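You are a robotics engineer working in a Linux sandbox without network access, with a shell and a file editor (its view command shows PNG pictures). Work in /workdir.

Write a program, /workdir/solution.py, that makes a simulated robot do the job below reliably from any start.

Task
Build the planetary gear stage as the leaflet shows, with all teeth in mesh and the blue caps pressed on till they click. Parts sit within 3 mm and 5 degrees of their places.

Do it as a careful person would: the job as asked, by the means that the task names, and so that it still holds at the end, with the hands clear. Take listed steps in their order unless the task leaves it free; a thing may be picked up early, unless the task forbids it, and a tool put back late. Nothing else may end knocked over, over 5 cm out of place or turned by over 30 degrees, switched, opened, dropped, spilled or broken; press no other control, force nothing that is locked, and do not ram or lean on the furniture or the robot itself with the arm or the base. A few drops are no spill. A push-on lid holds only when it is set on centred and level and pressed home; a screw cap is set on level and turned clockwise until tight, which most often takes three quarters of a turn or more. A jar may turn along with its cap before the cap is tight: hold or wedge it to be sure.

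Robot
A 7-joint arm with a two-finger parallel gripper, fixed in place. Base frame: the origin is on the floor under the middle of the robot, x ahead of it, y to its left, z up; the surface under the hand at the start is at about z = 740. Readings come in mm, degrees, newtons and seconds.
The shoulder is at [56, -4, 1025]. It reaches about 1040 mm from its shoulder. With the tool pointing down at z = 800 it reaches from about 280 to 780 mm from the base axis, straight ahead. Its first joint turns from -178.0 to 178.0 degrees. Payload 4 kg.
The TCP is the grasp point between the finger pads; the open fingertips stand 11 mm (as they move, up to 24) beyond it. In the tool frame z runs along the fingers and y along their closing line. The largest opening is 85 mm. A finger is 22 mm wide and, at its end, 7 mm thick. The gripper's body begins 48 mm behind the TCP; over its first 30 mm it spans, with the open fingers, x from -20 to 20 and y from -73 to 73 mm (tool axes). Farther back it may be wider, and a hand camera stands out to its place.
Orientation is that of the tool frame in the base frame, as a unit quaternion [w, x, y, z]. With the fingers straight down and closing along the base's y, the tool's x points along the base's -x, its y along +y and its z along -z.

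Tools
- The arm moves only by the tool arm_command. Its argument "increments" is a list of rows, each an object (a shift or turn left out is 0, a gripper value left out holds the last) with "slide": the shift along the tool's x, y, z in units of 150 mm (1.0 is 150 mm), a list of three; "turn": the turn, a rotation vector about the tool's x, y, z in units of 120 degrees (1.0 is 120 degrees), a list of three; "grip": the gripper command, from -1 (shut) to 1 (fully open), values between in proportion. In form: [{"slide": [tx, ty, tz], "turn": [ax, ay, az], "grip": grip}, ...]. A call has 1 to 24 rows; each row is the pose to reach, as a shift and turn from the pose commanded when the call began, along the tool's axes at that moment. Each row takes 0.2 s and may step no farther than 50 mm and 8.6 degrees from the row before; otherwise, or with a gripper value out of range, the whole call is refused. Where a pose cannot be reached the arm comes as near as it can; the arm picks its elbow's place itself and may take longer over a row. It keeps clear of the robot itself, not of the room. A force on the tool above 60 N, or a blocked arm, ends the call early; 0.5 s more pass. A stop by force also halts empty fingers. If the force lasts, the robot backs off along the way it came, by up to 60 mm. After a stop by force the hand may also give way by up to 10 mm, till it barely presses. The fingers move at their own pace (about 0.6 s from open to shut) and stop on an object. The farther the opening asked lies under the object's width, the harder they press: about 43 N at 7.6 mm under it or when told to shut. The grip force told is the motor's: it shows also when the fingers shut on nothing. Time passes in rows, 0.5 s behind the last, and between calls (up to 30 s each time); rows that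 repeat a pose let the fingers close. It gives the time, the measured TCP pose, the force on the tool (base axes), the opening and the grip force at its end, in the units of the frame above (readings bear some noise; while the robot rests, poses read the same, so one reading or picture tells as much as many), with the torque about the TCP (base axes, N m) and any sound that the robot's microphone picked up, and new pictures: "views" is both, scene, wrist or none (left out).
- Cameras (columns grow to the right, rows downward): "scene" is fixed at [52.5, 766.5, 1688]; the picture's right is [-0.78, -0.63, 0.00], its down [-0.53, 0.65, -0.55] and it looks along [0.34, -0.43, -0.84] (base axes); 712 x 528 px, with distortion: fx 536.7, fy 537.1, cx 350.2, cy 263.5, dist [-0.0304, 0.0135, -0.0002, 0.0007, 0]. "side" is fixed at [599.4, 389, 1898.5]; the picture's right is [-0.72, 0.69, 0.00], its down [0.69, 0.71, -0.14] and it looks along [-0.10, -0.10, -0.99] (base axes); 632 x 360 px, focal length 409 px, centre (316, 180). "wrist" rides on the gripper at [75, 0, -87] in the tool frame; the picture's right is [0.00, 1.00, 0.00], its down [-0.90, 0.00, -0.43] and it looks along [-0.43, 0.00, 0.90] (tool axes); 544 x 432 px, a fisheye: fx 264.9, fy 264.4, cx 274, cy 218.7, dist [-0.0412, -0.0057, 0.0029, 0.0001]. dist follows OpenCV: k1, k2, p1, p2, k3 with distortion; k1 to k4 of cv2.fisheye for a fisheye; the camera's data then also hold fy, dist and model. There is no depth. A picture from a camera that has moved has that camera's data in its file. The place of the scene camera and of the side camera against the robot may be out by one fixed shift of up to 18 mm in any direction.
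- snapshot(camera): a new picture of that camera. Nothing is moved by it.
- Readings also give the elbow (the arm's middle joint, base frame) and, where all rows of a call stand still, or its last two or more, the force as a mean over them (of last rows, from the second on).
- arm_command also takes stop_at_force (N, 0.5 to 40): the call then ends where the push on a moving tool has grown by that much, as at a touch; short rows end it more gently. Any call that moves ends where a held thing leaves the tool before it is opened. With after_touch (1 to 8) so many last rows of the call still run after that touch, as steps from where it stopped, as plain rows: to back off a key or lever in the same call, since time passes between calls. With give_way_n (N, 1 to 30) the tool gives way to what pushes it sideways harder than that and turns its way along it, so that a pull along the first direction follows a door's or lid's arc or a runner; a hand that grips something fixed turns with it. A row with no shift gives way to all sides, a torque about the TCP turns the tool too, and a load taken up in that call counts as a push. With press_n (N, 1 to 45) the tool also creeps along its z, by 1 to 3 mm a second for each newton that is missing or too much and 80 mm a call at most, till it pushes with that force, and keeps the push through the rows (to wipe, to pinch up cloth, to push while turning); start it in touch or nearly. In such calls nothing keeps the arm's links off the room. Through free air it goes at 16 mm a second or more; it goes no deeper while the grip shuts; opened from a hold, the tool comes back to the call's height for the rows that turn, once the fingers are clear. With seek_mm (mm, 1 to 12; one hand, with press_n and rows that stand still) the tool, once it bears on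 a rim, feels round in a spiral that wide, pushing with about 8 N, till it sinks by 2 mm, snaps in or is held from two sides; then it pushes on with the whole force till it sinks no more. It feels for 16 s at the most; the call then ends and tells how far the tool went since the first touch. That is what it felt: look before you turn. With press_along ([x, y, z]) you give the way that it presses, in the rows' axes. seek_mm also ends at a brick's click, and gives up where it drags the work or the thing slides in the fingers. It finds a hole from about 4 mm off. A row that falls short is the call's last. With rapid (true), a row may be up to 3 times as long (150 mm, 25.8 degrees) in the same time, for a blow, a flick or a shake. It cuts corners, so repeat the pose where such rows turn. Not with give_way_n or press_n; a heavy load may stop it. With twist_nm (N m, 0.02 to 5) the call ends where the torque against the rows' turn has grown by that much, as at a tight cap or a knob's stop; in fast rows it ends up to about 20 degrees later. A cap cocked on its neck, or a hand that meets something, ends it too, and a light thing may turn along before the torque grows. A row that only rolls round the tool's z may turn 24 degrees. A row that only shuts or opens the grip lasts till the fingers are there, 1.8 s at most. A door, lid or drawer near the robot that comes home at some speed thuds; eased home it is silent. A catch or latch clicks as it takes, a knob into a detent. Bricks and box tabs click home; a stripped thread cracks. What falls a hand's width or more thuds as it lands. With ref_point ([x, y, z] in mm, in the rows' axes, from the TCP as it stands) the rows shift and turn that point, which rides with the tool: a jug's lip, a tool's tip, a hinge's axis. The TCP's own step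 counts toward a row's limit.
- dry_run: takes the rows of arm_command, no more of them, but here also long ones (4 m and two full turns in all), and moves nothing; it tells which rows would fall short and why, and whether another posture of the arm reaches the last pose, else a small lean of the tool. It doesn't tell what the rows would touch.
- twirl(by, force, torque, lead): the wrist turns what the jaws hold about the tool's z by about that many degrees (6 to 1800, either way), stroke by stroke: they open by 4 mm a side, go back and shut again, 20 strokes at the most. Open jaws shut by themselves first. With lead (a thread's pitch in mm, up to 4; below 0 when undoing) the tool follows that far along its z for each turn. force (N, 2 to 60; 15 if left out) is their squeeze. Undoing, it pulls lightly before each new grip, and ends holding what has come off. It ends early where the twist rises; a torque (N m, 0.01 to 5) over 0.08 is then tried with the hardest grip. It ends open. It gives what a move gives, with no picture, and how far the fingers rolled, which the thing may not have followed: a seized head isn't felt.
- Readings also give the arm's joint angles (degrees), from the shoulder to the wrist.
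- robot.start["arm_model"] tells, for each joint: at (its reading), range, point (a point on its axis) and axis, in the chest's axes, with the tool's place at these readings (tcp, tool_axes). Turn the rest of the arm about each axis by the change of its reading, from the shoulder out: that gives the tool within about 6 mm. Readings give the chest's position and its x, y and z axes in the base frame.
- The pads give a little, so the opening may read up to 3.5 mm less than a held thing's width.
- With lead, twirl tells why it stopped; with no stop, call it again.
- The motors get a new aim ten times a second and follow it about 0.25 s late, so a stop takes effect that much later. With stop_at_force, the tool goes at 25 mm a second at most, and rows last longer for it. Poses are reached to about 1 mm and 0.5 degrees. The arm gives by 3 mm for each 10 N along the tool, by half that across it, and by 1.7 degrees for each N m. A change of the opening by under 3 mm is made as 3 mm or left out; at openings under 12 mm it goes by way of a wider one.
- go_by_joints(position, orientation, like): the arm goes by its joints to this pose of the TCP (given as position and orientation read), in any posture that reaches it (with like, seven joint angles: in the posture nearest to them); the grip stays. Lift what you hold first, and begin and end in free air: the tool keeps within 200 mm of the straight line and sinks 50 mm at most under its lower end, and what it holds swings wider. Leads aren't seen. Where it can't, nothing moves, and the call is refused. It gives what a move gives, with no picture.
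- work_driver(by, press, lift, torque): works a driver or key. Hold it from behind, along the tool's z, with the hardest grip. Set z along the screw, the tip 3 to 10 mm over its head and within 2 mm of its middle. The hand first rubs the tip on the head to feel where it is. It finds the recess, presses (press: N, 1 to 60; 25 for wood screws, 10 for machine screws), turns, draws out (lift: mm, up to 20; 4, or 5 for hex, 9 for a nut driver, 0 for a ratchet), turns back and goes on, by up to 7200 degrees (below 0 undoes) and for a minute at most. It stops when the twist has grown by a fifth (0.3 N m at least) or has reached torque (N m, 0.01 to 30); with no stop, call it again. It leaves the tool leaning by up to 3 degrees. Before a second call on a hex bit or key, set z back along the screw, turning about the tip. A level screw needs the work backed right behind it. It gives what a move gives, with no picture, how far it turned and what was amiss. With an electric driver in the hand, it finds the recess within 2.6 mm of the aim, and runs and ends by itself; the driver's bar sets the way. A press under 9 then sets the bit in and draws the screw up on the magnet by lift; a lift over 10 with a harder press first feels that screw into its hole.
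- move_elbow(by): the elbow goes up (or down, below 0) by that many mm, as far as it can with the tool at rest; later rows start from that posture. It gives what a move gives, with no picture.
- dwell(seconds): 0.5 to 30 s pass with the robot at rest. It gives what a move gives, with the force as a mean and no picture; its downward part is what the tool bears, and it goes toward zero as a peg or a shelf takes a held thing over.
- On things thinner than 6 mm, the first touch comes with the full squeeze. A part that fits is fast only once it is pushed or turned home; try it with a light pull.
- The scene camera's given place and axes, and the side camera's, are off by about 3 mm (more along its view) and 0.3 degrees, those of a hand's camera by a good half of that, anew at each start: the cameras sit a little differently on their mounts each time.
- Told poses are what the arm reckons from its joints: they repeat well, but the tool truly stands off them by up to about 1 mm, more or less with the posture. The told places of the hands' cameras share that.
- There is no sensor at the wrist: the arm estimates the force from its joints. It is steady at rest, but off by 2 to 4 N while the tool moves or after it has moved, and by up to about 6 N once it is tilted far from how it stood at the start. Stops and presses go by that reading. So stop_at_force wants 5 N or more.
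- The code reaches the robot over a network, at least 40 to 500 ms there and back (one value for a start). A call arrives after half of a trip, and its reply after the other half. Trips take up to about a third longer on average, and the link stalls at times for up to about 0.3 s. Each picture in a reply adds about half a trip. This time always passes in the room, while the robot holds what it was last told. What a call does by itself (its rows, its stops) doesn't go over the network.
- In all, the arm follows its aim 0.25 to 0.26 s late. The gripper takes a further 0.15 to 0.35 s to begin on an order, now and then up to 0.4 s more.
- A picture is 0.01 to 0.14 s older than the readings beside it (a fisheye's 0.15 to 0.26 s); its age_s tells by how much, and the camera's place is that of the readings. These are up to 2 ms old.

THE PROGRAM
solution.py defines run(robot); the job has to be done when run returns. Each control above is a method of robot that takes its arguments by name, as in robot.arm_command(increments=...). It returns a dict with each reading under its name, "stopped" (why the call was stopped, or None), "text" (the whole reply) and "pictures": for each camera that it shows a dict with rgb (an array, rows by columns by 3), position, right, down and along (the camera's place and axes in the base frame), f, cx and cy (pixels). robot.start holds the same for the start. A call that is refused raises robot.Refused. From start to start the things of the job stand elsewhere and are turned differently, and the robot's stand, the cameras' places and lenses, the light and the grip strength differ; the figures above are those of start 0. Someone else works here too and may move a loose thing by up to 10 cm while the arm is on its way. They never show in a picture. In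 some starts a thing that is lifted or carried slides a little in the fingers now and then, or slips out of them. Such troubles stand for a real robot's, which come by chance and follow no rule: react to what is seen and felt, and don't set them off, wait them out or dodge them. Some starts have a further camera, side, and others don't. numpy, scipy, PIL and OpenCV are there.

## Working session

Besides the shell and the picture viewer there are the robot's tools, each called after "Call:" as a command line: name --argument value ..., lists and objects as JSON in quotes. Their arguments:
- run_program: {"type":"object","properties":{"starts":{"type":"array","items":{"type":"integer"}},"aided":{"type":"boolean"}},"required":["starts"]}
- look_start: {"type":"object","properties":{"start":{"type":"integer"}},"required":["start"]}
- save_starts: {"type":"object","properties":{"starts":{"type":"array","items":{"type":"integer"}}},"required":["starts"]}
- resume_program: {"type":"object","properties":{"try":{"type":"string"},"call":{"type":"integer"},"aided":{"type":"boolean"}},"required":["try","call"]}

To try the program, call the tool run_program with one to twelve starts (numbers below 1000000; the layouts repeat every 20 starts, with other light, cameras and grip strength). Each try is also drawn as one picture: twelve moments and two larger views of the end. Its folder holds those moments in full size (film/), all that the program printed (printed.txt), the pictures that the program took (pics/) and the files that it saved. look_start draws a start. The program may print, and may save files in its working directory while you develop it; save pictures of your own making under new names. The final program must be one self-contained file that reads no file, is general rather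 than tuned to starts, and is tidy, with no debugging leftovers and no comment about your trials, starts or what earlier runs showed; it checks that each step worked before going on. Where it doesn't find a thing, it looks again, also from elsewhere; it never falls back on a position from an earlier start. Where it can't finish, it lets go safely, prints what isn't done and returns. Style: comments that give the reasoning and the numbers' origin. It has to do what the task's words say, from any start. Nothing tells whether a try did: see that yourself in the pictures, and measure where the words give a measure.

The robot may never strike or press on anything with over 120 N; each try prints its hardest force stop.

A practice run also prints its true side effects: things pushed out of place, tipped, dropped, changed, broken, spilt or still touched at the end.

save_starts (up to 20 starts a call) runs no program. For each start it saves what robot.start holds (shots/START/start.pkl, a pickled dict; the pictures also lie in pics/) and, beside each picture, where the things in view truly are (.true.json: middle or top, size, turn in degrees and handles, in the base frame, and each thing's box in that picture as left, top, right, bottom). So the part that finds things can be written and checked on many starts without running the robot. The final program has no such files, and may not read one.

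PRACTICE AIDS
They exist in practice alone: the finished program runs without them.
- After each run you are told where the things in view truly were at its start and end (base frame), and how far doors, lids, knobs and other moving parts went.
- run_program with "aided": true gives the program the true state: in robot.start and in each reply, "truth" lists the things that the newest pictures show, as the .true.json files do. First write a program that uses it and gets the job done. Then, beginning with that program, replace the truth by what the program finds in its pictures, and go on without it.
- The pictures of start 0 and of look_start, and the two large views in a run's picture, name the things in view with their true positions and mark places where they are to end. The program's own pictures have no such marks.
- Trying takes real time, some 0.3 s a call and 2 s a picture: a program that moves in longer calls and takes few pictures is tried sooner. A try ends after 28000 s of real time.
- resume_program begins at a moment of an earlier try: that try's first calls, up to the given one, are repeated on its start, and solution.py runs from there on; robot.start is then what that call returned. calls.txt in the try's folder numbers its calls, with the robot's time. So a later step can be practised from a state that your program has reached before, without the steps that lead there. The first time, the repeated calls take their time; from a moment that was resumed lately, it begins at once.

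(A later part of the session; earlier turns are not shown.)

```bash
cd /workdir; ls; wc -l src/*; cat src/10_arm.py src/20_shapes.py
```

```text
G.pkl
__pycache__
arm0.py
close.pkl
data
dev.py
e1.py
e2.py
e3.py
e4.py
e5.py
e6.py
e7.py
e8.py
e9.py
ev.py
finds.py
geo.py
lg.py
meas.py
n1.py
n2.py
n3.py
n4.py
n5.py
n6.py
n7.py
n8.py
n9.py
o1.py
o2.py
o3.py
p.py
pics
pr
probes
q1.py
q2.py
r1.py
r2.py
r3.py
r4.py
r5.py
r6.py
runs
sheet.py
shots
solution.py
src
src_v1
start0
sub.py
t1.py
v
  259 src/10_arm.py
  217 src/20_shapes.py
  214 src/30_view.py
  269 src/40_bench.py
  207 src/50_scout.py
  236 src/60_hand.py
  250 src/70_job.py
   83 src/90_dev.py
 1735 total
"""Builds the planetary gear stage.

The wrist camera finds each part by fitting a model of its edges to the pictures.  A part is taken,
measured in the fingers, lined up with its seat in one picture that shows both, let down under a
force limit and pressed home.  Depth, sound and a further picture tell whether it sits.  A part that
is not where it was, slides or falls is searched for, stood up if it lies, and taken again.

Lengths are in mm, angles in degrees, forces in N.
"""
import collections
import functools
import itertools
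import math

import cv2
import numpy as np
from scipy import ndimage
from scipy.spatial.transform import Rotation

BENCH_Z = 740.0                             # from the task; the calibration refines it
SHOULDER = np.array([60.0, 0.0, 1025.0])    # where the arm model's first two axes cross
UP = np.array([0.0, 0.0, 1.0])


class Mishap(Exception):
    """Something went wrong that another attempt can put right."""


class GiveUp(Exception):
    """The job cannot go on."""


# ---------------------------------------------------------------------------------------- geometry

def wrap(angle, period=360.0):
    return (angle + period / 2) % period - period / 2


def towards(angle):
    return np.array([math.cos(math.radians(angle)), math.sin(math.radians(angle)), 0.0])


def direction_of(vector):
    return math.degrees(math.atan2(vector[1], vector[0]))


def spin(vector):
    return Rotation.from_rotvec(np.asarray(vector, float), degrees=True).as_matrix()


def spin_of(matrix):
    return Rotation.from_matrix(matrix).as_rotvec(degrees=True)


def bearing_of(point):
    return direction_of(point - SHOULDER)


def apart(a, b):
    """Distance as seen from above."""
    return np.linalg.norm(a[..., :2] - b[..., :2], axis=-1)


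def raised(point, z):
    return np.array([point[0], point[1], z])


def polar(distance, bearing, z):
    return raised(SHOULDER + distance * towards(bearing), z)


class Pose:
    """Place and axes of a thing; a part's origin is the middle of its underside."""

    def __init__(self, p, R=None):
        self.p = np.array(p, float)
        self.R = np.eye(3) if R is None else R

    def __matmul__(self, other):
        return Pose(self.p + self.R @ other.p, self.R @ other.R)

    def inverse(self):
        return Pose(-self.R.T @ self.p, self.R.T)

    def place(self, points):
        return points @ self.R.T + self.p

    def local(self, points):
        return (points - self.p) @ self.R

    @property
    def yaw(self):
        return direction_of(self.R[:, 0])

    @property
    def tilt(self):
        return math.degrees(math.acos(np.clip(self.R[2, 2], -1, 1)))


def upright(p, yaw=0.0):
    return Pose(p, spin([0, 0, yaw]))


def turning(point, vector):
    """The motion that turns things about a point by this rotation vector."""
    return Pose(point, spin(vector)) @ Pose(-point)


# ------------------------------------------------------------------------------------ arm and hand

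def hand_axes(heading, lean=0.0):
    """Fingers down, the camera's side towards `heading`; a lean swings the fingertips that way."""
    return spin([0, 0, heading]) @ spin([0, -lean, 0]) @ np.diag([1.0, -1.0, -1.0])


def heading_at(point, heading):
    """The same heading, counted so that the wrist is wound up least with the hand at this point."""
    return bearing_of(point) + wrap(heading - bearing_of(point))


def reachable(p, heading, lean):
    """Whether the arm has this pose with some reserve, with its elbow up.

    The wrist lies 309.5 mm behind the TCP and at most 735 mm from the shoulder (arm model).  The last
    joint ends at 175 degrees, and the one before it lets the fingers lean inward by about 30.
    """
    fingers = hand_axes(heading, lean)[:, 2]
    wrist = p - 309.5 * fingers
    return (np.linalg.norm(wrist - SHOULDER) < 724 and apart(wrist, SHOULDER) > 230
            and abs(heading_at(p, heading) - bearing_of(wrist)) <= 160 and fingers @ towards(bearing_of(wrist)) > -0.5)


def tip_length(opening):
    """How far the fingertips stand beyond the TCP; they swing on a linkage (measured by touch)."""
    return float(np.interp(opening, [17, 30, 43, 64, 85], [24.0, 23.6, 22.1, 17.8, 11.0]))


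def grip_value(opening):
    """The gripper command that gives this opening (measured on the empty gripper)."""
    return float(np.interp(opening, [0, 3.6, 8.5, 17.0, 30.0, 42.4, 64.2, 85],
                           [-1, -0.9, -0.8, -0.6, -0.3, 0, 0.5, 1]))


def gripper_boxes(opening):
    """Fingers, linkage and palm as (low corner, high corner) in the tool frame; sizes from the task."""
    half, tip = opening / 2, tip_length(opening)
    right = [((-11, half, tip - 38), (11, half + 7, tip)), ((-8, half + 6, tip - 50), (8, half + 14, tip - 16)),
             ((-19, half, -120), (19, half + 17, tip - 46)), ((-10, half, -120), (10, half + 40, tip - 48))]
    left = [((low[0], -high[1], low[2]), (high[0], -low[1], high[2])) for low, high in right]
    return np.array([*right, *left, ((-25, -50, -120), (25, 50, -52))], float)


@functools.lru_cache(maxsize=None)
def hand_points(opening):
    """Points all over the gripper, the camera boxes on either side of it and the wrist."""
    boxes = [*gripper_boxes(opening), ((-95, -18, -110), (95, 18, -70)), ((-50, -50, -360), (75, 50, -140))]
    points = []
    for low, high in boxes:
        spacing = max(6.0, -high[2] / 4)        # finest at the fingers, which go between things
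        points += itertools.product(*(np.linspace(a, b, 2 + int((b - a) / spacing)) for a, b in zip(low, high)))
    return np.array(points)


class Arm:
    """Moves the TCP through poses given as (place, heading, lean), and notices what goes wrong on the way."""
    ROW_LENGTH, ROW_TURN, ROWS = 44.0, 7.5, 22      # a little under the limits of arm_command

    def __init__(self, robot):
        self.robot = robot
        self.held_width = None
        self.sounds = ""
        self.read(robot.start)
        self.aim_at_reading()

    def read(self, reply):
        w, x, y, z = reply["orientation"]
        self.reply, self.opening = reply, reply["gripper_width"]
        self.tool = Pose(reply["position"], Rotation.from_quat([x, y, z, w]).as_matrix())
        self.sounds += " " + str(reply.get("heard") or "")

    def aim_at_reading(self):
        """Rows count from the commanded pose, `aim`; after a stop that is the measured one."""
        self.aim, self.readings = self.tool, 1
        R = self.tool.R
        self.heading = heading_at(self.tool.p, direction_of(R[:, 1]) + 90)
        self.lean = math.degrees(math.atan2(R[2, 0], -R[2, 2]))

    def raise_elbow(self, p):
        """Into the posture with the elbow on top, which keeps the arm high above the bench."""
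        x, y, z, w = Rotation.from_matrix(hand_axes(bearing_of(p))).as_quat()
        self.read(self.robot.go_by_joints(position=p.tolist(), orientation=[w, x, y, z],
                                          like=[bearing_of(p), 20, 0, 90, 0, 70, 0]))
        self.aim_at_reading()

    def send(self, stops, opening=None, look=False, **options):
        """One call with a row for each stop; tells whether the call was stopped."""
        stops = stops + stops[-1:] * 2 * look       # a picture is up to 0.26 s old, so rest before it
        rows = [{"slide": (self.aim.local(p) / 150).tolist(),
                 "turn": (spin_of(self.aim.R.T @ hand_axes(heading, lean)) / 120).tolist(),
                 **({} if opening is None else {"grip": grip_value(opening)})} for p, heading, lean in stops]
        self.read(self.robot.arm_command(increments=rows, **options, **({"views": "wrist"} if look else {})))
        p, self.heading, self.lean = stops[-1]
        stopped = self.reply["stopped"] or ""
        trace(self, p, options)  # DEV
        if stopped or "press_n" in options or np.linalg.norm(self.tool.p - p) > 5:
            self.aim_at_reading()
        elif "stop_at_force" in options:
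            self.aim = Pose(p, hand_axes(self.heading, self.lean))      # a light touch holds the reading back
        else:
            # One reading is off by up to 1 mm; their running mean keeps `aim` from drifting.
            self.readings = min(self.readings + 1, 8)
            R = hand_axes(self.heading, self.lean)
            self.aim = Pose(p + (self.tool.p - p) / self.readings, spin(spin_of(self.tool.R @ R.T) / self.readings) @ R)
        if self.held_width and ("left the tool" in stopped or self.opening < self.held_width - 3):
            raise Mishap("the part slipped")
        return bool(stopped)

    def rows_to(self, stops, length):
        """Stops from the present aim through these, no farther apart than a row may be."""
        rows, last = [], np.array([*self.aim.p, self.heading, self.lean])
        for p, heading, lean in stops:
            way = np.array([*p, heading, lean]) - last
            count = max(1, math.ceil(max(np.linalg.norm(way[:3]) / length, np.linalg.norm(way[3:]) / self.ROW_TURN)))
            rows += [(v[:3], *v[3:]) for v in last + np.outer(np.arange(1, count + 1) / count, way)]
            last = last + way
        return rows

    def go(self, *stops, opening=None, look=False):
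        """Through free air."""
        rows = self.rows_to(stops, self.ROW_LENGTH)
        while rows:
            now, rows = rows[:self.ROWS], rows[self.ROWS:]
            if self.send(now, opening, look and not rows) or np.linalg.norm(self.tool.p - now[-1][0]) > 5:
                raise Mishap("the arm did not get there")

    def feel(self, stop, force, look=False):
        """Slowly along a straight line, up to a touch; tells whether there was one."""
        length = max(3.0, np.linalg.norm(stop[0] - self.aim.p) / self.ROWS + 0.01)
        return self.send(self.rows_to([stop], length), look=look, stop_at_force=force)

    def press(self, stops, force, **options):
        """Presses along the fingers through these stops, then eases off, or the hand would spring down on release."""
        self.send(stops, press_n=force, **options)
        self.stay(4, press_n=5)

    def back_off(self):
        """Straight up from a released part; the news that it has left the tool may end the first call."""
        for _ in range(3):
            stopped = self.send([self.here(20), self.here(40)])
            self.aim_at_reading()
            if not stopped:
                break

    def here(self, up=0.0):
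        return self.aim.p + UP * up, self.heading, self.lean

    def stay(self, rows=1, **options):
        """Rows that stand still, for the fingers, a press or a picture."""
        return self.send([self.here()] * rows, **options)


# -------------------------------------------------------------------------------- the parts' shapes

def circle(radius, centre=(0, 0), count=180):
    angles = np.linspace(0, 2 * math.pi, count, endpoint=False)
    return np.stack([np.cos(angles), np.sin(angles)], 1) * radius + centre[:2]


def toothed(count, flank):
    """Outline with a tooth on the x axis; flank lists (radius, half width) from root to tip."""
    side = [(r, math.degrees(math.asin(w / r))) for r, w in flank]
    tooth = [(r, -a) for r, a in side] + side[::-1]
    return np.array([r * towards(a + 360 * k / count)[:2] for k in range(count) for r, a in tooth])


def sector(inner, outer, middle, half):
    arc = np.linspace(-half, half, 5)
    return np.array([outer * towards(middle + a)[:2] for a in arc] + [inner * towards(middle - a)[:2] for a in arc])


def resample(outline, spacing):
    """Evenly spaced points of a closed outline and the outline's direction at each."""
    closed = np.vstack([outline, outline[:1]])
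    length = np.r_[0, np.cumsum(np.linalg.norm(np.diff(closed, axis=0), axis=1))]
    at = np.linspace(0, length[-1], max(24, round(length[-1] / spacing)), endpoint=False)
    behind, here, ahead = (np.stack([np.interp((at + shift) % length[-1], length, axis) for axis in closed.T], 1)
                           for shift in (-0.4, 0, 0.4))
    return here, (ahead - behind) / np.linalg.norm(ahead - behind, axis=1, keepdims=True)


def edge_rows(points, z, along, traits):
    """Edges are rows of (point, direction, sign, weight, channel); the inside lies left of the direction."""
    return np.column_stack([points, np.full(len(points), z), along, np.zeros(len(points)),
                            np.tile(traits, (len(points), 1))])


class Tube:
    """An upright hollow cylinder, the building block of all shapes."""

    def __init__(self, inner, outer, low, high, centre=(0, 0)):
        self.inner, self.outer, self.low, self.high, self.centre = inner, outer, low, high, np.array(centre[:2])

    def beside(self, radius):
        return np.maximum(radius - self.outer, self.inner - radius if self.inner else -np.inf)

    def distance(self, points):
        outside = np.stack([self.beside(apart(points, self.centre)),
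                            np.maximum(self.low - points[..., 2], points[..., 2] - self.high)])
        return np.linalg.norm(np.maximum(outside, 0), axis=0) + np.minimum(outside.max(0), 0)

    def hides(self, points, eye, margin):
        way = eye - points + 1e-9
        ends = (np.array([[self.low - margin], [self.high + margin]]) - points[:, 2]) / way[:, 2]
        enter, leave = np.maximum(ends.min(0), 0), np.minimum(ends.max(0), 1)
        start, way = points[:, :2] - self.centre, way[:, :2]
        closest = np.clip(-(start * way).sum(1) / (way * way).sum(1), enter, leave)
        near, *far = (np.linalg.norm(start + way * t[:, None], axis=1) for t in (closest, enter, leave))
        return (enter < leave) & (near < self.outer + margin) & (np.maximum(*far) > self.inner - margin)

    def skin(self, spacing):
        """Points on both ends and on the outer wall."""
        radii = np.linspace(self.inner, self.outer, 2 + int((self.outer - self.inner) / spacing))
        levels = np.linspace(self.low, self.high, 2 + int((self.high - self.low) / spacing))
        rings = [(r, z) for r in radii for z in (self.low, self.high)] + [(self.outer, z) for z in levels[1:-1]]
        return np.array([(*p, z) for r, z in rings for p in circle(r, self.centre, 1 + int(2 * math.pi * r / spacing))])

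    def contour(self, eye, traits, ends=True):
        """The edges where the tube ends as seen from this eye."""
        away = eye[:2] - self.centre
        normals = circle(1, count=max(24, round(5 * self.outer)))
        wall_shows = normals @ away > self.outer
        rows = [np.zeros((0, 9))]
        for z, facing in ((self.low, -1), (self.high, 1)) if ends else ():
            above = np.sign(eye[2] - z)
            rim = normals[wall_shows != (above == facing)]
            rows.append(edge_rows(self.centre + self.outer * rim, z, above * rim[:, ::-1] * [-1, 1], traits))
        for side in (1, -1) if np.linalg.norm(away) > 3 * self.outer else ():
            angle = direction_of(away) + side * math.degrees(math.acos(self.outer / np.linalg.norm(away)))
            rows.append([[*(self.centre + self.outer * towards(angle)[:2]), z, 0, 0, side, *traits]
                         for z in np.arange(self.low + 0.7, self.high, 1.4)])
        return np.vstack(rows)


class Mark:
    """An anticlockwise outline on a part's top (or, `under`, its underside); a number stands for a circle.

    sign: +1 if its inside looks brighter in its channel, -1 if darker, 0 if that changes with the light.
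    """

    def __init__(self, outline, z, sign=0, weight=1.0, channel=None, under=False):
        self.outline = circle(outline) if np.isscalar(outline) else outline
        self.z, self.sign, self.weight, self.channel, self.under = z, sign, weight, channel, under


class Shape:
    """A kind of part.  period: the turn after which it looks the same, 0 if it is round."""

    def __init__(self, colour, period, tubes, marks, posts=()):
        self.colour, self.period, self.tubes, self.posts = colour, period, tubes, posts
        self.reversible = not any(mark.under for mark in marks)      # either side may be up
        widest = max(tubes, key=lambda tube: tube.outer)
        self.radius, self.level, self.height = widest.outer, widest.high, max(tube.high for tube in tubes)
        self.middle = UP * self.height / 2
        self.skin = np.vstack([tube.skin(1.7) for tube in tubes])       # dense enough to fill the bench's map
        self.body = self.skin[::1 + len(self.skin) // 200]
        # It rests on a flat top at those tilts at which its centre of mass is lower than on either side.
        centre = np.average([(tube.low + tube.high) / 2 for tube in tubes],
                            weights=[(tube.outer ** 2 - tube.inner ** 2) * (tube.high - tube.low) for tube in tubes])
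        tilts = np.radians(np.arange(181))[:, None]
        lift = (np.sin(tilts) * apart(self.skin, UP) + np.cos(tilts) * (centre - self.skin[:, 2])).max(1)
        self.rests = np.flatnonzero(lift == ndimage.minimum_filter1d(lift, 5))
        self.marks = []
        for mark in marks:
            points, along = resample(mark.outline, max(1.0, self.radius / 45))
            traits = [mark.sign, mark.weight, CHANNELS.index(mark.channel or colour)]
            side = -1 if mark.under else 1
            self.marks.append((side, edge_rows(points, mark.z, side * along, traits)))

    def distance(self, points):
        return np.min([tube.distance(points) for tube in self.tubes], axis=0)

    def hides(self, points, eye, margin=-0.9):
        """Which points this shape hides; it is shrunk, so that no wall hides the edge that lies on it."""
        return np.any([tube.hides(points, eye, margin) for tube in self.tubes], axis=0)

    def edges(self, eye, up):
        """The edges that show from this eye, in the part's frame; up: how far its axis points up, -1 to 1."""
        sight = (eye - self.middle)[2] / np.linalg.norm(eye - self.middle)
        # Steel is bright where it mirrors the ceiling; its upright faces mirror the mat and hardly show.
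        steel, channel = self.colour in ("steel", "dark"), CHANNELS.index(self.colour)
        rows = [rows for side, rows in self.marks if side * sight > 0.35 and (side * up > 0.35 or not steel)]
        rows = np.vstack(rows + [post.contour(eye, [0, 0.5, channel], ends=False) for post in self.posts]
                         + [np.zeros((0, 9))])
        rows = rows[~self.hides(rows[:, :3], eye)]
        if self.colour in ("bronze", "blue") or min(abs(sight), abs(up)) < 0.55:
            inset = INSET * steel
            contour = np.vstack([Tube(0, tube.outer - inset, tube.low + inset * ENDS, tube.high - inset * ENDS, tube.centre)
                                 .contour(eye, [1, 1, channel]) for tube in self.tubes])
            beyond = 2 * contour[:, :3] - eye       # with the part itself behind it, an edge is no contour
            rows = np.vstack([rows, contour[~self.hides(beyond, eye, -0.9 - inset)]])
        return rows


INSET, ENDS = 1.2, 0.5
# Weights of red, green and blue, each divided by the mat's own, that set a material off from the mat.
CHANNEL_WEIGHTS = {"steel": (0.7, -0.3, 0.3), "dark": (1.5, -3.0, 1.5), "bronze": (1.1, -0.3, -0.9),
                   "blue": (-0.2, -0.8, 1.0), "red": (0.8, -0.6, 0.0), "light": (0.3, 0.4, 0.3)}
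CHANNELS = list(CHANNEL_WEIGHTS)

# Sizes are those of the parts, measured in calibrated pictures; odd tenths come from their chamfers.
# The gears have 12, 16 and 44 teeth of module 2.5, which puts the planets (12 + 16) * 1.25 mm out.
PIN_CIRCLE = 35.0
PINS = [PIN_CIRCLE * towards(90 * pin) for pin in range(4)]
SUN_TEETH = toothed(12, [(12.0, 1.7), (14, 2.0), (15.2, 1.8), (17.2, 0.65)])
PLANET_TEETH = toothed(16, [(17.0, 1.95), (18.8, 2.05), (20.2, 1.8), (22.2, 0.7)])
RING_GAPS = toothed(44, [(52.8, 3.05), (55.2, 2.1), (58, 0.7)])
STAR_ARMS = toothed(6, [(9.7, 2.0), (20.1, 3.8)])
JAW_ANGLES = (0, 120, 240)
SHAPES = {
    "carrier": Shape("steel", 90,
                     [Tube(59, 74.5, 0, 26), Tube(18, 60, 0, 20), Tube(10.8, 19, 0, 14),
                      *[Tube(0, 5, 20, 66, pin) for pin in PINS]],
                     [Mark(75, 24.2, +1, channel="dark"), Mark(58.6, 20.5, +1, 0.3), Mark(10.8, 13.5, -1),
                      *[Mark(circle(3.4, pin), 66) for pin in PINS]],
                     posts=[Tube(0, 5, 22, 63, pin) for pin in PINS]),
    "bearing": Shape("steel", 0, [Tube(7.5, 17.5, 0, 11)],
                     [Mark(17.4, 10.4, +1, 0.5), Mark(14.6, 10.8, -1), Mark(10.4, 10.6, +1), Mark(7.7, 10.2, -1, 0.3)]),
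    "sun": Shape("steel", 30, [Tube(0, 7.4, 0, 11), Tube(0, 17, 11, 25), Tube(0, 7.4, 25, 75)],
                 [Mark(SUN_TEETH, 25, +1), Mark(6, 75), Mark(SUN_TEETH, 11, +1, under=True)]),
    "bush": Shape("bronze", 0, [Tube(5, 11, 0.5, 5.6), Tube(5, 8, 5.6, 30.5)],
                  [Mark(7.2, 30.5, +1), Mark(4.9, 30.7, -1), Mark(5, 0, -1, under=True)]),
    "planet": Shape("steel", 22.5, [Tube(8.2, 22, 0, 14), Tube(8.2, 13, 14, 24)],
                    [Mark(PLANET_TEETH, 13.7, +1), Mark(12.2, 24, +1, 0.3), Mark(8.2, 24, -1),
                     Mark(PLANET_TEETH, 0.3, +1, under=True), Mark(8.2, 0, -1, under=True)]),
    "ring": Shape("dark", 360 / 44, [Tube(53, 66, 0, 16)], [Mark(66, 15.7, +1), Mark(RING_GAPS, 15.7, channel="light")]),
    "plate": Shape("steel", 90, [Tube(9, 46, 0, 6), Tube(13, 22, 6, 12), Tube(17.8, 22, 12, 18)],
                   [Mark(45.9, 5.6, +1), Mark(21.7, 17.5, +1, 0.3), Mark(18.1, 17.2, -1, 0.5), Mark(8.8, 5.5, -1, 0.5),
                    *[Mark(circle(5.3, pin), 5.7, -1) for pin in PINS], Mark(45.9, 0.4, +1, under=True),
                    Mark(8.8, 0.5, -1, under=True)]),
    "cap": Shape("blue", 0, [Tube(5, 9.1, 0.1, 11.9), Tube(0, 6, 9.5, 14)],
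                 [Mark(6, 14, +1, 0.5, "steel"), Mark(5, 0, -1, under=True)]),
    "hub": Shape("steel", 120, [Tube(7.5, 20, 0, 17), *[Tube(0, 4.5, 17, 29, 15 * towards(a)) for a in JAW_ANGLES]],
                 [Mark(20, 17, +1), Mark(7.4, 17, -1), *[Mark(sector(10.5, 19.7, a, 15), 28.5, +1, 0.7) for a in JAW_ANGLES],
                  Mark(20, 0.5, +1, under=True), Mark(7.4, 0, -1, under=True)]),
    "star": Shape("red", 60, [Tube(0, 20, 0, 12.5)], [Mark(STAR_ARMS, 12.5, +1)]),
}


class Part:
    """A part at its pose; of one that is lost, the pose tells only where it last was."""

    def __init__(self, kind, pose, lost=False):
        self.kind, self.shape, self.pose, self.lost = kind, SHAPES[kind], pose, lost

    def moved(self, move):
        return Part(self.kind, move @ self.pose)

    @property
    def middle(self):
        return self.pose.place(self.shape.middle)

    @property
    def body(self):
        return self.pose.place(self.shape.body)

    def distance(self, points):
        return self.shape.distance(self.pose.local(points))

    def settle(self):
        """Tips the part into the nearest attitude in which it can rest on the bare bench."""
        change = min(self.shape.rests - self.pose.tilt, key=abs)
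        self.pose = turning(self.middle, change * towards(direction_of(self.pose.R[:, 2]) + 90)) @ self.pose
        self.pose.p[2] += BENCH_Z - self.body[:, 2].min()

    def hides(self, points, eye, **options):
        return self.shape.hides(self.pose.local(points), self.pose.local(eye), **options)
```

```bash
cd /workdir; cat src/30_view.py src/40_bench.py
```

```text
# ---------------------------------------------------------------------------------------- pictures

class View:
    """One picture of the wrist camera, with the camera's and the hand's pose at that moment."""

    def __init__(self, picture, tool, opening, mount):
        self.tool, self.camera, self.opening = tool, tool @ mount, opening
        self.focus = np.array([picture["f"], picture["fy"]])
        self.middle = np.array([picture["cx"], picture["cy"]])
        self.lens = np.array(picture["dist"], float)
        self.rgb = np.asarray(picture["rgb"], np.float32)
        self.size = np.array(self.rgb.shape[1::-1])
        smooth = cv2.GaussianBlur(self.rgb, (0, 0), 0.9) + 8
        red, blue = np.log(smooth[..., 0] / smooth[..., 1]), np.log(smooth[..., 2] / smooth[..., 1])
        # The green mat is the grey card: colours are taken relative to it, which removes the cast.
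        mat = (red < -0.12) & (blue < 0.12) & (red + blue < -0.18) & (smooth[..., 1] > 50)
        if mat.sum() < 500:
            mat = smooth[..., 1] > 20
        self.red, self.blue = red - np.median(red[mat]), blue - np.median(blue[mat])
        self.balanced = self.rgb / np.median(self.rgb[mat], axis=0)
        self.slopes = {}

    def colours(self):
        """For the mat and each material, which pixels show it; "open" is all that the hand leaves free."""
        pixels = np.stack(np.meshgrid(*(np.arange(1.5, n, 4) for n in self.size)), -1)
        rays = self.rays(pixels)
        free = self.shows(self.camera.p + 300 * rays, 4) & (rays[..., 2] < -0.5)
        free = cv2.resize(free.astype(np.uint8), tuple(self.size), interpolation=cv2.INTER_NEAREST) > 0
        other = (np.abs(self.red) > 0.11) | (np.abs(self.blue) > 0.14)
        bronze = (self.red > 0.3) & (self.blue < -0.25)
        red = (self.red > 0.75) & (self.blue > -0.3)
        blue = (self.blue > 0.3) & (self.blue > self.red + 0.2)
        grey = other & ~(bronze | red | blue)
        masks = {"open": free, "mat": ~other, "steel": grey, "dark": grey, "bronze": bronze, "red": red, "blue": blue}
        return {name: (mask & free).astype(np.float32) for name, mask in masks.items()}

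    def from_above(self, grid, *names):
        pixels = self.project(grid).astype(np.float32)
        return [cv2.remap(self.colours[name], pixels, None, cv2.INTER_LINEAR) for name in names]

    def steepness(self, points):
        """Cosine of the angle from the vertical under which points are seen."""
        way = self.camera.p - points
        return way[..., 2] / np.linalg.norm(way, axis=-1)

    def bend(self, angle):
        return angle * (1 + angle ** 2 * np.polyval(self.lens[::-1], angle ** 2))

    def project(self, points):
        local = self.camera.local(points)
        off = np.maximum(np.hypot(local[..., 0], local[..., 1]), 1e-9)
        angle = np.minimum(np.arctan2(off, local[..., 2]), 1.5)
        return local[..., :2] * (self.bend(angle) / off)[..., None] * self.focus + self.middle

    def rays(self, pixels):
        flat = (pixels - self.middle) / self.focus
        off = np.maximum(np.linalg.norm(flat, axis=-1), 1e-9)
        angle = np.interp(off, self.bend(np.linspace(0, 1.5, 600)), np.linspace(0, 1.5, 600))
        local = np.concatenate([flat * (np.sin(angle) / off)[..., None], np.cos(angle)[..., None]], -1)
        return local @ self.camera.R.T

    def on_level(self, pixels, z):
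        rays = self.rays(pixels)
        return self.camera.p + rays * ((z - self.camera.p[2]) / np.minimum(rays[..., 2:], -1e-3))

    def shows(self, points, margin=1.0):
        """Which points lie in the fisheye's round picture and not behind the hand."""
        pixels = self.project(points)
        seen = ((pixels > 3) & (pixels < self.size - 4)).all(-1)
        seen &= np.linalg.norm(pixels - self.size / 2, axis=-1) < self.size[0] / 2 - 6
        eye = self.tool.local(self.camera.p)
        way = self.tool.local(points) - eye + 1e-9
        for low, high in gripper_boxes(self.opening):
            a, b = (low - margin - eye) / way, (high + margin - eye) / way
            enter, leave = np.minimum(a, b).max(-1), np.maximum(a, b).min(-1)
            seen &= ~((enter < leave) & (enter < 1) & (leave > 0))
        return seen

    def slope(self, channel, blur):
        """Gradient of a colour channel, scaled so that a clear edge gives about 1 at any blur."""
        if (channel, blur) not in self.slopes:
            image = self.balanced @ np.float32(CHANNEL_WEIGHTS[CHANNELS[channel]])
            image = cv2.GaussianBlur(image, (0, 0), blur) * (math.hypot(blur, 1.0) / 0.08)
            self.slopes[channel, blur] = np.dstack(np.gradient(image)[::-1])
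        return self.slopes[channel, blur]

    def slope_at(self, pixels, channels, blur):
        """Gradients at pixels of shape (edges, samples, 2), each edge in its own channel."""
        out = np.zeros(pixels.shape, np.float32)
        for channel in np.unique(channels):
            pick = channels == channel
            out[pick] = cv2.remap(self.slope(int(channel), blur), pixels[pick].astype(np.float32), None,
                                  cv2.INTER_LINEAR)
        return out


class Outline:
    """The edges of a part at its pose, as far as one view shows them past the hand and other parts."""

    def __init__(self, view, part, others=(), most=2000):
        rows = part.shape.edges(part.pose.local(view.camera.p), part.pose.R[2, 2])
        stride = 1 + len(rows) // most
        rows = rows[::stride]
        points = part.pose.place(rows[:, :3])
        seen = view.shows(points)
        for other in set(others) - {part}:
            seen &= ~other.hides(points, view.camera.p)
        self.view = view
        self.points, along = points[seen], rows[seen, 3:6] @ part.pose.R.T
        self.sign, self.weight, self.channel = rows[seen, 6:].T
        self.length = stride * self.weight.sum()
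        self.pixels = view.project(self.points)
        along = view.project(self.points + 0.1 * along) - self.pixels
        along /= np.maximum(np.linalg.norm(along, axis=1, keepdims=True), 1e-9)
        self.inward = np.stack([along[:, 1], -along[:, 0]], 1)
        self.per_mm = np.stack([(view.project(self.points + 0.1 * e) - self.pixels) * 10 for e in np.eye(3)], -1)

    def strength(self, offsets, blur):
        """How much each edge shows when moved by offsets (edges, samples, 2): below 0 speaks against it."""
        slope = self.view.slope_at(self.pixels[:, None] + offsets, self.channel, blur)
        across = slope[..., 0] * self.inward[:, :1] + slope[..., 1] * self.inward[:, 1:]
        aside = np.abs(slope[..., 0] * self.inward[:, 1:] - slope[..., 1] * self.inward[:, :1])
        return np.where(self.sign[:, None] == 0, np.abs(across), across * self.sign[:, None]), aside

    def agreement(self, shifts, blur):
        """Mean edge support, -1 to 1, for each of these shifts of the part (mm, base axes)."""
        rays = self.points - self.view.camera.p
        farther = 1 + rays @ shifts.T / (rays * rays).sum(1, keepdims=True)
        across, aside = self.strength(shifts @ self.per_mm.transpose(0, 2, 1) / farther[..., None], blur)
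        return self.weight @ np.tanh(across - 0.5 * aside * (across > 0)) / self.weight.sum()

    def misfit(self, window):
        """Distance in pixels from each edge to the picture's edge near it, and how far to trust that."""
        steps = np.arange(-window - 0.5, window + 0.51, 0.25)
        across, _ = self.strength(self.inward[:, None] * steps[:, None], 0.7)
        peak = (across[:, 1:-1] >= across[:, :-2]) & (across[:, 1:-1] > across[:, 2:])
        best = (np.where(peak, across[:, 1:-1], 0) * np.exp(-0.5 * (steps[1:-1] / window) ** 2)).argmax(1) + 1
        row = np.arange(len(best))
        height = across[row, best] * peak[row, best - 1]
        # The middle of the slope's hump is steadier than its highest sample.
        hump = np.maximum(across - 0.7 * height[:, None], 0) * (np.abs(steps - steps[best, None]) < 1.1)
        return hump @ steps / np.maximum(hump.sum(1), 1e-6), np.clip(1.5 * height - 0.3, 0, 1)

    def rates(self, frame):
        """Pixels by which each edge moves inward per mm along, and per degree about, the frame's axes."""
        shift = np.einsum("ni,nij->nj", self.inward, self.per_mm)
        return np.hstack([shift @ frame.R, np.radians(np.cross(self.points - frame.p, shift)) @ frame.R])


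def evidence(views, parts, others=(), shifts=np.zeros((1, 3)), blur=0.7, most=200):
    """The mean edge support for each shift of the parts, and how many mm of their edges show."""
    outlines = [Outline(view, part, [*parts, *others], most) for view in views for part in parts]
    outlines = [outline for outline in outlines if len(outline.points) >= 8]
    length = sum(outline.length for outline in outlines)
    total = sum((outline.length * outline.agreement(shifts, blur) for outline in outlines), np.zeros(len(shifts)))
    return total / max(length, 20), length


def search(view, parts, reach, turn=180.0, others=()):
    """Moves the parts as one body to the best-supported pose within reach mm and turn degrees; gives that support."""
    first, others = parts[0], set(others) - set(parts)
    pixel = np.linalg.norm(first.pose.p - view.camera.p) / view.focus[0]
    turn = min(turn, first.shape.period / 2)
    count = math.ceil(math.radians(turn) * min(first.shape.radius, 40) / max(pixel, 0.7))
    # First the place, at a few turns only; then every turn, close to that place.
    coarse = np.clip(pixel, reach / 8, reach)
    shift = np.zeros(3)
    for step, steps, turns in ((coarse, round(reach / coarse), min(count, 5)), (0.6 * coarse, 1, count)):
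        line = np.arange(-steps, steps + 1) * step
        shifts = shift + [(x, y, 0.0) for x in line for y in line]
        moves = [turning(first.pose.p, angle * first.pose.R[:, 2]) for angle in np.linspace(-turn, turn, 2 * turns + 1)]
        support = np.array([evidence([view], [part.moved(move) for part in parts], others, shifts)[0] for move in moves])
        best_move, best_shift = np.unravel_index(support.argmax(), support.shape)
        shift = shifts[best_shift]
    for part in parts:
        part.pose = Pose(shift) @ moves[best_move] @ part.pose
    return support.max()


def refine(views, parts, doubt, others=(), mount_doubt=(0,) * 6):
    """Moves the parts as one body to the least-squares fit of their edges; gives the share explained.

    doubt: how far they may be out in x, y, z (mm) and about x, y, z (degrees); 0 holds that fixed.
    mount_doubt: the same for the camera on its mount, in the camera's axes; the views are corrected.
    """
    doubt = np.maximum(np.array([*doubt, *mount_doubt], float), 1e-4)
    moved = np.zeros(12)
    for window in (5.0, 4.0, 3.0) * bool(max(mount_doubt)) + (2.5, 2.0, 1.5, 1.25, 1.0, 1.0):
        normal, pull = np.diag(doubt ** -2), -moved * doubt ** -2
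        hits = total = 0.0
        pivot = Pose(parts[0].pose.p)
        for view in views:
            for part in parts:
                outline = Outline(view, part, [*parts, *others])
                if len(outline.points) < 12:
                    continue
                gap, trust = outline.misfit(window)
                rows = np.hstack([outline.rates(pivot), -outline.rates(view.camera)])
                # Neighbouring samples share their errors, so each counts as good to a pixel only.
                weight = outline.weight * trust / (1 + (2.5 * gap / window) ** 2)
                normal += rows.T @ (rows * weight[:, None])
                pull += rows.T @ (gap * weight)
                hits += outline.weight @ ((trust > 0.3) & (np.abs(gap) < 0.8))
                total += outline.weight.sum()
        change = np.linalg.solve(normal, pull)
        moved += change
        for part in parts:
            part.pose = Pose(change[:3]) @ turning(pivot.p, change[3:6]) @ part.pose
        for view in views:
            view.camera = view.camera @ Pose(change[6:9], spin(change[9:]))
    return hits / max(total, 1e-6)


# ------------------------------------------------------------------------- finding parts in pictures

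COUNTS = {"carrier": 1, "bearing": 2, "sun": 1, "bush": 4, "planet": 4, "ring": 1, "plate": 1, "cap": 4,
          "hub": 1, "star": 1}
GRID = 2.5          # cell size of all top-down maps
SEEN = 0.55         # edge support from which a part counts as seen; true ones have 0.7 and more


def level_grid(middle, half, z, spacing=GRID):
    line = np.arange(-half, half + 1, spacing)
    return np.stack(np.meshgrid(middle[0] + line, middle[1] + line, [z], indexing="ij"), -1)[:, :, 0]


def band_mean(image, inner, outer):
    """Mean of a top-down image over a ring of these radii (mm) round each cell."""
    line = np.arange(-math.ceil(outer / GRID), math.ceil(outer / GRID) + 1) * GRID
    radius = np.hypot(line[:, None], line)
    kernel = ((radius >= inner) & (radius <= outer)).astype(np.float32)
    return cv2.filter2D(image, -1, kernel / kernel.sum(), borderType=cv2.BORDER_CONSTANT)


def patches(view, kind):
    """Places where a patch of the part's colour and size lies on the mat, as (worth, place, view)."""
    shape = SHAPES[kind]
    grid = level_grid(view.camera.p, 1.5 * (view.camera.p[2] - BENCH_Z), BENCH_Z + shape.level)
    colour, mat, free = view.from_above(grid, shape.colour, "mat", "open")
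    inside = (56, 65) if kind == "ring" else (0.4 * shape.radius, 0.85 * shape.radius)
    outside = (shape.radius + 3, shape.radius + 9)
    seen = band_mean(free, *inside)
    core = band_mean(colour, *inside) / (seen + 1e-3)
    halo = band_mean(mat, *outside) / (band_mean(free, *outside) + 1e-3)
    fit = cv2.GaussianBlur(core + halo - 1, (0, 0), 1.0) * (seen > 0.75)
    peaks = (fit == ndimage.maximum_filter(fit, int(shape.radius / GRID) * 2 + 1)) & (fit > 0.35)
    return [(worth, raised(p, BENCH_Z), view)
            for worth, p in zip((fit * seen ** 2 * view.steepness(grid) ** 2)[peaks], grid[peaks])]


def overlap(a, b):
    return apart(a.pose.p, b.pose.p) < 0.8 * (a.shape.radius + b.shape.radius)


def detect(views):
    """The parts that the views show upright on the mat; of each kind the surest, up to its number."""
    support = {}
    for kind in sorted(COUNTS, key=lambda kind: -SHAPES[kind].radius):
        tried = []
        for _, p, view in sorted((patch for view in views for patch in patches(view, kind)), key=lambda c: -c[0]):
            guess = Part(kind, upright(p))
            # Two views of a place are enough, and none is needed where a part is sure already.
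            if (sum(overlap(guess, other) for other in tried) < 2
                    and not any(support[other] > 0.78 and overlap(guess, other) for other in support)):
                tried.append(guess)
                support[guess] = search(view, [guess], 5 + guess.shape.radius / 7)
    parts = []
    for part in sorted(support, key=support.get, reverse=True):
        if (support[part] > SEEN and not any(overlap(part, other) for other in parts)
                and sum(other.kind == part.kind for other in parts) < COUNTS[part.kind]):
            parts.append(part)
    log("detect", len(views), " ".join(f"{p.kind}:{support[p]:.2f}" for p in parts))  # DEV
    return parts


def blobs(mask, grid, shape):
    """The patches of a top-down mask that are large enough for this shape, as (middle, doubt of that)."""
    labels, count = ndimage.label(ndimage.binary_closing(ndimage.binary_opening(mask, np.ones((2, 2))), iterations=3))
    least = 0.5 * shape.radius * min(shape.height, 2 * shape.radius)        # a quarter of its side view
    found = [grid[labels == label] for label in range(1, count + 1)]
    return [(cells.mean(0), min(10 + GRID * len(cells) ** 0.5 / 3, 40))
            for cells in sorted(found, key=len, reverse=True) if len(cells) * GRID ** 2 > least]


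def changes(before, now, grids):
    """Where two pictures from about the same place differ; each is sampled on its own top-down grid."""
    old, new = (cv2.remap(cv2.GaussianBlur(view.balanced, (0, 0), 0.8), view.project(grid).astype(np.float32), None,
                          cv2.INTER_LINEAR) for view, grid in zip((before, now), grids))
    slack = np.ones((3, 3))         # the pictures may be out of register by a cell
    excess = np.maximum(new - cv2.dilate(old, slack), cv2.erode(old, slack) - new).max(-1)
    excess = np.maximum(excess, np.maximum(old - cv2.dilate(new, slack), cv2.erode(new, slack) - old).max(-1))
    return (excess > 0.12) & before.shows(grids[0], 4) & now.shows(grids[1], 4)


def attitudes(shape):
    """Ways in which a part can lie, so close that its far ends differ by 4.5 mm: lists of turns about one axis."""
    step = np.clip(math.degrees(4.5 / max(shape.radius, shape.height / 2)), 6, 20)
    steepest = 48 if shape.radius > 40 else 90 if shape.reversible else 180     # wide discs cannot stand on edge
    for tilt in np.linspace(0, steepest, 1 + round(steepest / step)):
        face_on = shape.period and abs(math.cos(math.radians(tilt))) > 0.8
        turns = np.linspace(0, shape.period, 5 if face_on else 1, endpoint=False)
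        for way in np.linspace(0, 360, max(1, round(360 * math.sin(math.radians(tilt)) / step)), endpoint=False):
            yield [spin(tilt * towards(way)) @ spin([0, 0, turn]) for turn in turns]


def worth(support, length):
    """Ranks poses that show different edges: each mm counts by what it has above the support that chance gives."""
    return length * (support - 0.3)


def climb(views, part, others):
    """Shifts and turns a part, in ever smaller steps, for as long as its edges fit the pictures better."""
    shape = part.shape
    neighbours = np.array(list(itertools.product((0, -1, 1), repeat=3)))
    for index, step in enumerate((2.0, 2.0, 1.3, 1.3, 0.8)):
        angle = math.degrees(step / max(shape.radius, shape.height / 2))
        about = np.arange(0, shape.period, angle) if index == 1 else (angle, -angle) if shape.period else ()
        turns = [(0, 0, 0), (angle, 0, 0), (-angle, 0, 0), (0, angle, 0), (0, -angle, 0), *[(0, 0, a) for a in about]]
        moves = [turning(part.middle, part.pose.R @ turn) for turn in turns]
        tried = np.array([worth(*evidence(views, [part.moved(move)], others, step * neighbours, 0.7 + (step > 1) * 0.5, 120))
                          for move in moves])
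        best_move, best_shift = np.unravel_index(tried.argmax(), tried.shape)
        part.pose = Pose(step * neighbours[best_shift]) @ moves[best_move] @ part.pose


def recognise(views, kind, resting_places, room_at, others):
    """The pose of a part that may lie in any way, and its support.

    resting_places gives, for the part's body in some attitude, the places that its middle may have;
    room_at tells how far points are from anything that it could lean on.
    """
    shape, guesses = SHAPES[kind], []
    for turns in attitudes(shape):
        middles = resting_places((shape.body - shape.middle) @ turns[0].T)
        usual = np.median(middles, axis=0)
        tried = []
        for R in turns:
            part = Part(kind, Pose(usual - R @ shape.middle, R))
            fit = worth(*evidence(views, [part], (), middles - usual, 1.2, 80))
            tried.append((fit.max(), part.moved(Pose(middles[fit.argmax()] - usual))))
        guesses.append(max(tried, key=lambda guess: guess[0]))
    finalists = []
    for _, part in sorted(guesses, key=lambda guess: -guess[0]):
        if len(finalists) < 8 and not any(np.linalg.norm(part.middle - other.middle) < 5
                                          and part.pose.R[:, 2] @ other.pose.R[:, 2] > 0.9 for other in finalists):
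            finalists.append(part)
    merit = {}
    for part in finalists:
        climb(views, part, others)
        refine(views, [part], (3, 3, 3, 6, 6, 6), others)
        # A small part looks much alike in many attitudes, but it needs a prop to lean, and cannot cut through things.
        if room_at(part.body) > 3:
            part.settle()
            refine(views, [part], (3, 3, 1, 0, 0, 6), others)
        cut = max([0] + [-other.distance(part.body).min() - 1.5 for other in others if part.pose.tilt > 12])
        merit[part] = worth(*evidence(views, [part], others))[0] * math.exp(-cut / 10)
        log("    finalist", part.middle, round(part.pose.tilt), *np.hstack(evidence(views, [part], others)), cut, merit[part])  # DEV
    best = max(merit, key=merit.get)
    if shape.reversible and best.pose.tilt > 90:
        best = best.moved(turning(best.middle, 180 * best.pose.R[:, 0]))
    return best.pose, evidence(views, [best], others)[0][0]


# ---------------------------------------------------------------------------------------- the bench

class Bench:
    """What stands where: the parts, the leaflet, and clutter, which is whatever else is not bare mat."""
    LEAFLET_HALF_WIDTH, LEAFLET_HEIGHT, LEAFLET_LEAN = 210.0, 265.0, 27.0       # an A3 sheet on its stand
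    CLUTTER_HEIGHT = 16.0                                                       # that of the white block

    def __init__(self):
        self.grid = level_grid((400, 250), 900, BENCH_Z)        # all that the arm reaches ahead and to its left
        self.mat, self.seen, self.leaflet = np.zeros((3, *self.grid.shape[:2]), np.float32)
        self.clutter = np.zeros(self.grid.shape[:2], bool)
        self.parts = []

    def cell(self, points):
        cells = np.rint((points[..., :2] - self.grid[0, 0, :2]) / GRID).astype(int)
        return tuple(np.moveaxis(np.clip(cells, 0, len(self.grid) - 1), -1, 0))

    def add(self, view):
        """Steep views hide the least behind tall things, so they outvote slanting ones."""
        steep = view.steepness(self.grid)
        near = steep > 0.5
        pixels = np.clip(np.rint(view.project(self.grid[near])).astype(int), 0, view.size - 1)
        for total, image in ((self.mat, "mat"), (self.seen, "open")):
            total[near] += view.colours[image][pixels[:, 1], pixels[:, 0]] * steep[near] ** 6

    def bare(self):
        return self.mat > 0.5 * self.seen + 1e-6

    def mat_near(self, point):
        return self.bare()[apart(self.grid, point) < 100].mean()

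    def unclutter(self, part):
        self.clutter &= apart(self.grid, part.middle) > max(part.shape.radius, part.shape.height / 2 * (part.pose.tilt > 30)) + 12

    def map_obstacles(self, carrier):
        self.clutter = ~self.bare()
        for part in self.parts:
            self.unclutter(part)
        self.clutter = ndimage.binary_opening(self.clutter, np.ones((5, 5)))
        # The leaflet's foot: a straight edge as long as the sheet, with mat before it and beside it.
        sign = np.where(self.bare(), -1, self.seen > 0).astype(np.float32)
        offsets, near = level_grid((0, 0), 260, 0.0), apart(self.grid, carrier.pose.p) < 400
        feet = []
        for yaw in bearing_of(carrier.pose.p) + np.arange(-60, 61, 2):
            depth, side, _ = np.moveaxis(upright((0, 0, 0), yaw).local(offsets), -1, 0)
            sheet = (depth > 0) & (depth < 40) & (np.abs(side) < self.LEAFLET_HALF_WIDTH)
            round_it = (depth > -20) & (depth < 40) & (np.abs(side) < self.LEAFLET_HALF_WIDTH + 40) & ~sheet
            fit = cv2.filter2D(sign, -1, np.float32(sheet / sheet.sum() - round_it / round_it.sum()))[near]
            feet.append((fit.max(), upright(self.grid[near][fit.argmax()], yaw)))
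        depth, side, _ = np.moveaxis(max(feet, key=lambda foot: foot[0])[1].local(self.grid), -1, 0)
        slope = np.clip(depth / math.tan(math.radians(self.LEAFLET_LEAN)), 0, self.LEAFLET_HEIGHT)
        self.leaflet = np.float32(slope * (np.abs(side) < self.LEAFLET_HALF_WIDTH) * (depth < 200))

    def heights(self, without=None, clutter=True):
        """Map of how high things stand above the bench."""
        heights = np.maximum(self.leaflet, np.float32(self.clutter * clutter * self.CLUTTER_HEIGHT))
        for part in set(self.parts) - {without}:
            points = part.pose.place(part.shape.skin)
            np.maximum.at(heights, self.cell(points), np.float32(points[:, 2] - BENCH_Z))
        return heights

    def room_gauge(self, without=None):
        """A function for the distance (mm) from the nearest of some points to any obstacle; below 0 they are in one."""
        from_clutter = (ndimage.distance_transform_edt(~self.clutter) - ndimage.distance_transform_edt(self.clutter)) * GRID
        leaflet = cv2.dilate(self.leaflet, np.ones((5, 5)))

        def room(points):
            cells, z = self.cell(points), points[:, 2] - BENCH_Z
            least = min(np.maximum(from_clutter[cells], z - self.CLUTTER_HEIGHT).min(),
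                        np.where(leaflet[cells] > 0, (z - leaflet[cells]) / 2, np.inf).min())
            for part in set(self.parts) - {without}:
                near = points[np.linalg.norm(points - part.middle, axis=1) < part.shape.radius + part.shape.height + 60]
                least = part.distance(near).min(initial=least)
            return least
        return room

    def route(self, start, goal, obstacles, radius):
        """A smooth, short track that keeps a disc of this radius off the obstacles as far as that can be done."""
        t = np.linspace(0, 1, 61)
        ranges, bearings = zip(*((apart(p, SHOULDER), bearing_of(p)) for p in (start, goal)))
        arc = np.array([polar(np.interp(s, (0, 1), ranges), np.interp(s, (0, 1), bearings), 0) for s in t])
        waves = np.sin(np.outer((1, 2, 3), math.pi * t))
        amplitudes = np.array(list(itertools.product(*(np.arange(-n, n + 1) * 0.05 for n in (10, 5, 3)))))
        tracks = arc + (amplitudes @ waves)[..., None] * np.cross(UP, goal - start)
        gap = cv2.distanceTransform(np.uint8(~obstacles), cv2.DIST_L2, 3)[self.cell(tracks)].clip(0, 200) * GRID - radius
        out = apart(tracks, SHOULDER)
        # Any heading is in reach between 330 and 640 mm from the shoulder.
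        overreach = np.maximum(0, np.maximum(min(330, *ranges) - out, out - max(640, *ranges)))
        cost = 1 + 5 * np.exp(-np.maximum(gap, -10) / 20) + overreach
        return tracks[(cost[:, 1:] * apart(tracks[:, 1:], tracks[:, :-1])).sum(1).argmin()]

    def strays(self, view, part):
        """Patches of the part's colour that nothing known accounts for; then those in small clutter."""
        shape = part.shape
        grid = level_grid(view.camera.p, 1.1 * (view.camera.p[2] - BENCH_Z), BENCH_Z + min(shape.height / 2, 20))
        stray = view.from_above(grid, shape.colour)[0] > 0.5
        ground = view.on_level(view.project(grid), BENCH_Z)
        for other in self.parts:
            if not other.lost and (other.shape.colour == shape.colour or shape.colour in ("steel", "dark")):
                stray[stray] = ~other.hides(ground[stray], view.camera.p, margin=6)
        labels, _ = ndimage.label(self.clutter)
        large = self.clutter & (np.bincount(labels.ravel())[labels] * GRID ** 2 > 15000)    # leaflet, floor
        return [blobs(stray & ~ndimage.binary_dilation(mask, iterations=7)[self.cell(ground)], grid, shape)
                for mask in (self.clutter, large)]

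    def resting_places(self, part, place, reach, column):
        """For `recognise`: the part within reach of the place and lowered till it bears, or with its foot in the column."""
        cells = level_grid(place, reach, 0.0, 2.0).reshape(-1, 3)
        cells = cells[apart(cells, place) <= reach]
        # Things are made thinner by a cell, or a part that leans on one would come to rest on top of it.
        floors = [cv2.erode(self.heights(part, clutter), np.ones((3, 3))) for clutter in (False, True)]

        def places(body):
            under = self.cell(cells[:, None] + body)
            middles = [cells + np.outer((floor[under] - body[:, 2]).max(1) + BENCH_Z, UP) for floor in floors]
            return np.unique(np.vstack([*middles, column + part.shape.middle]), axis=0)
        return places
```

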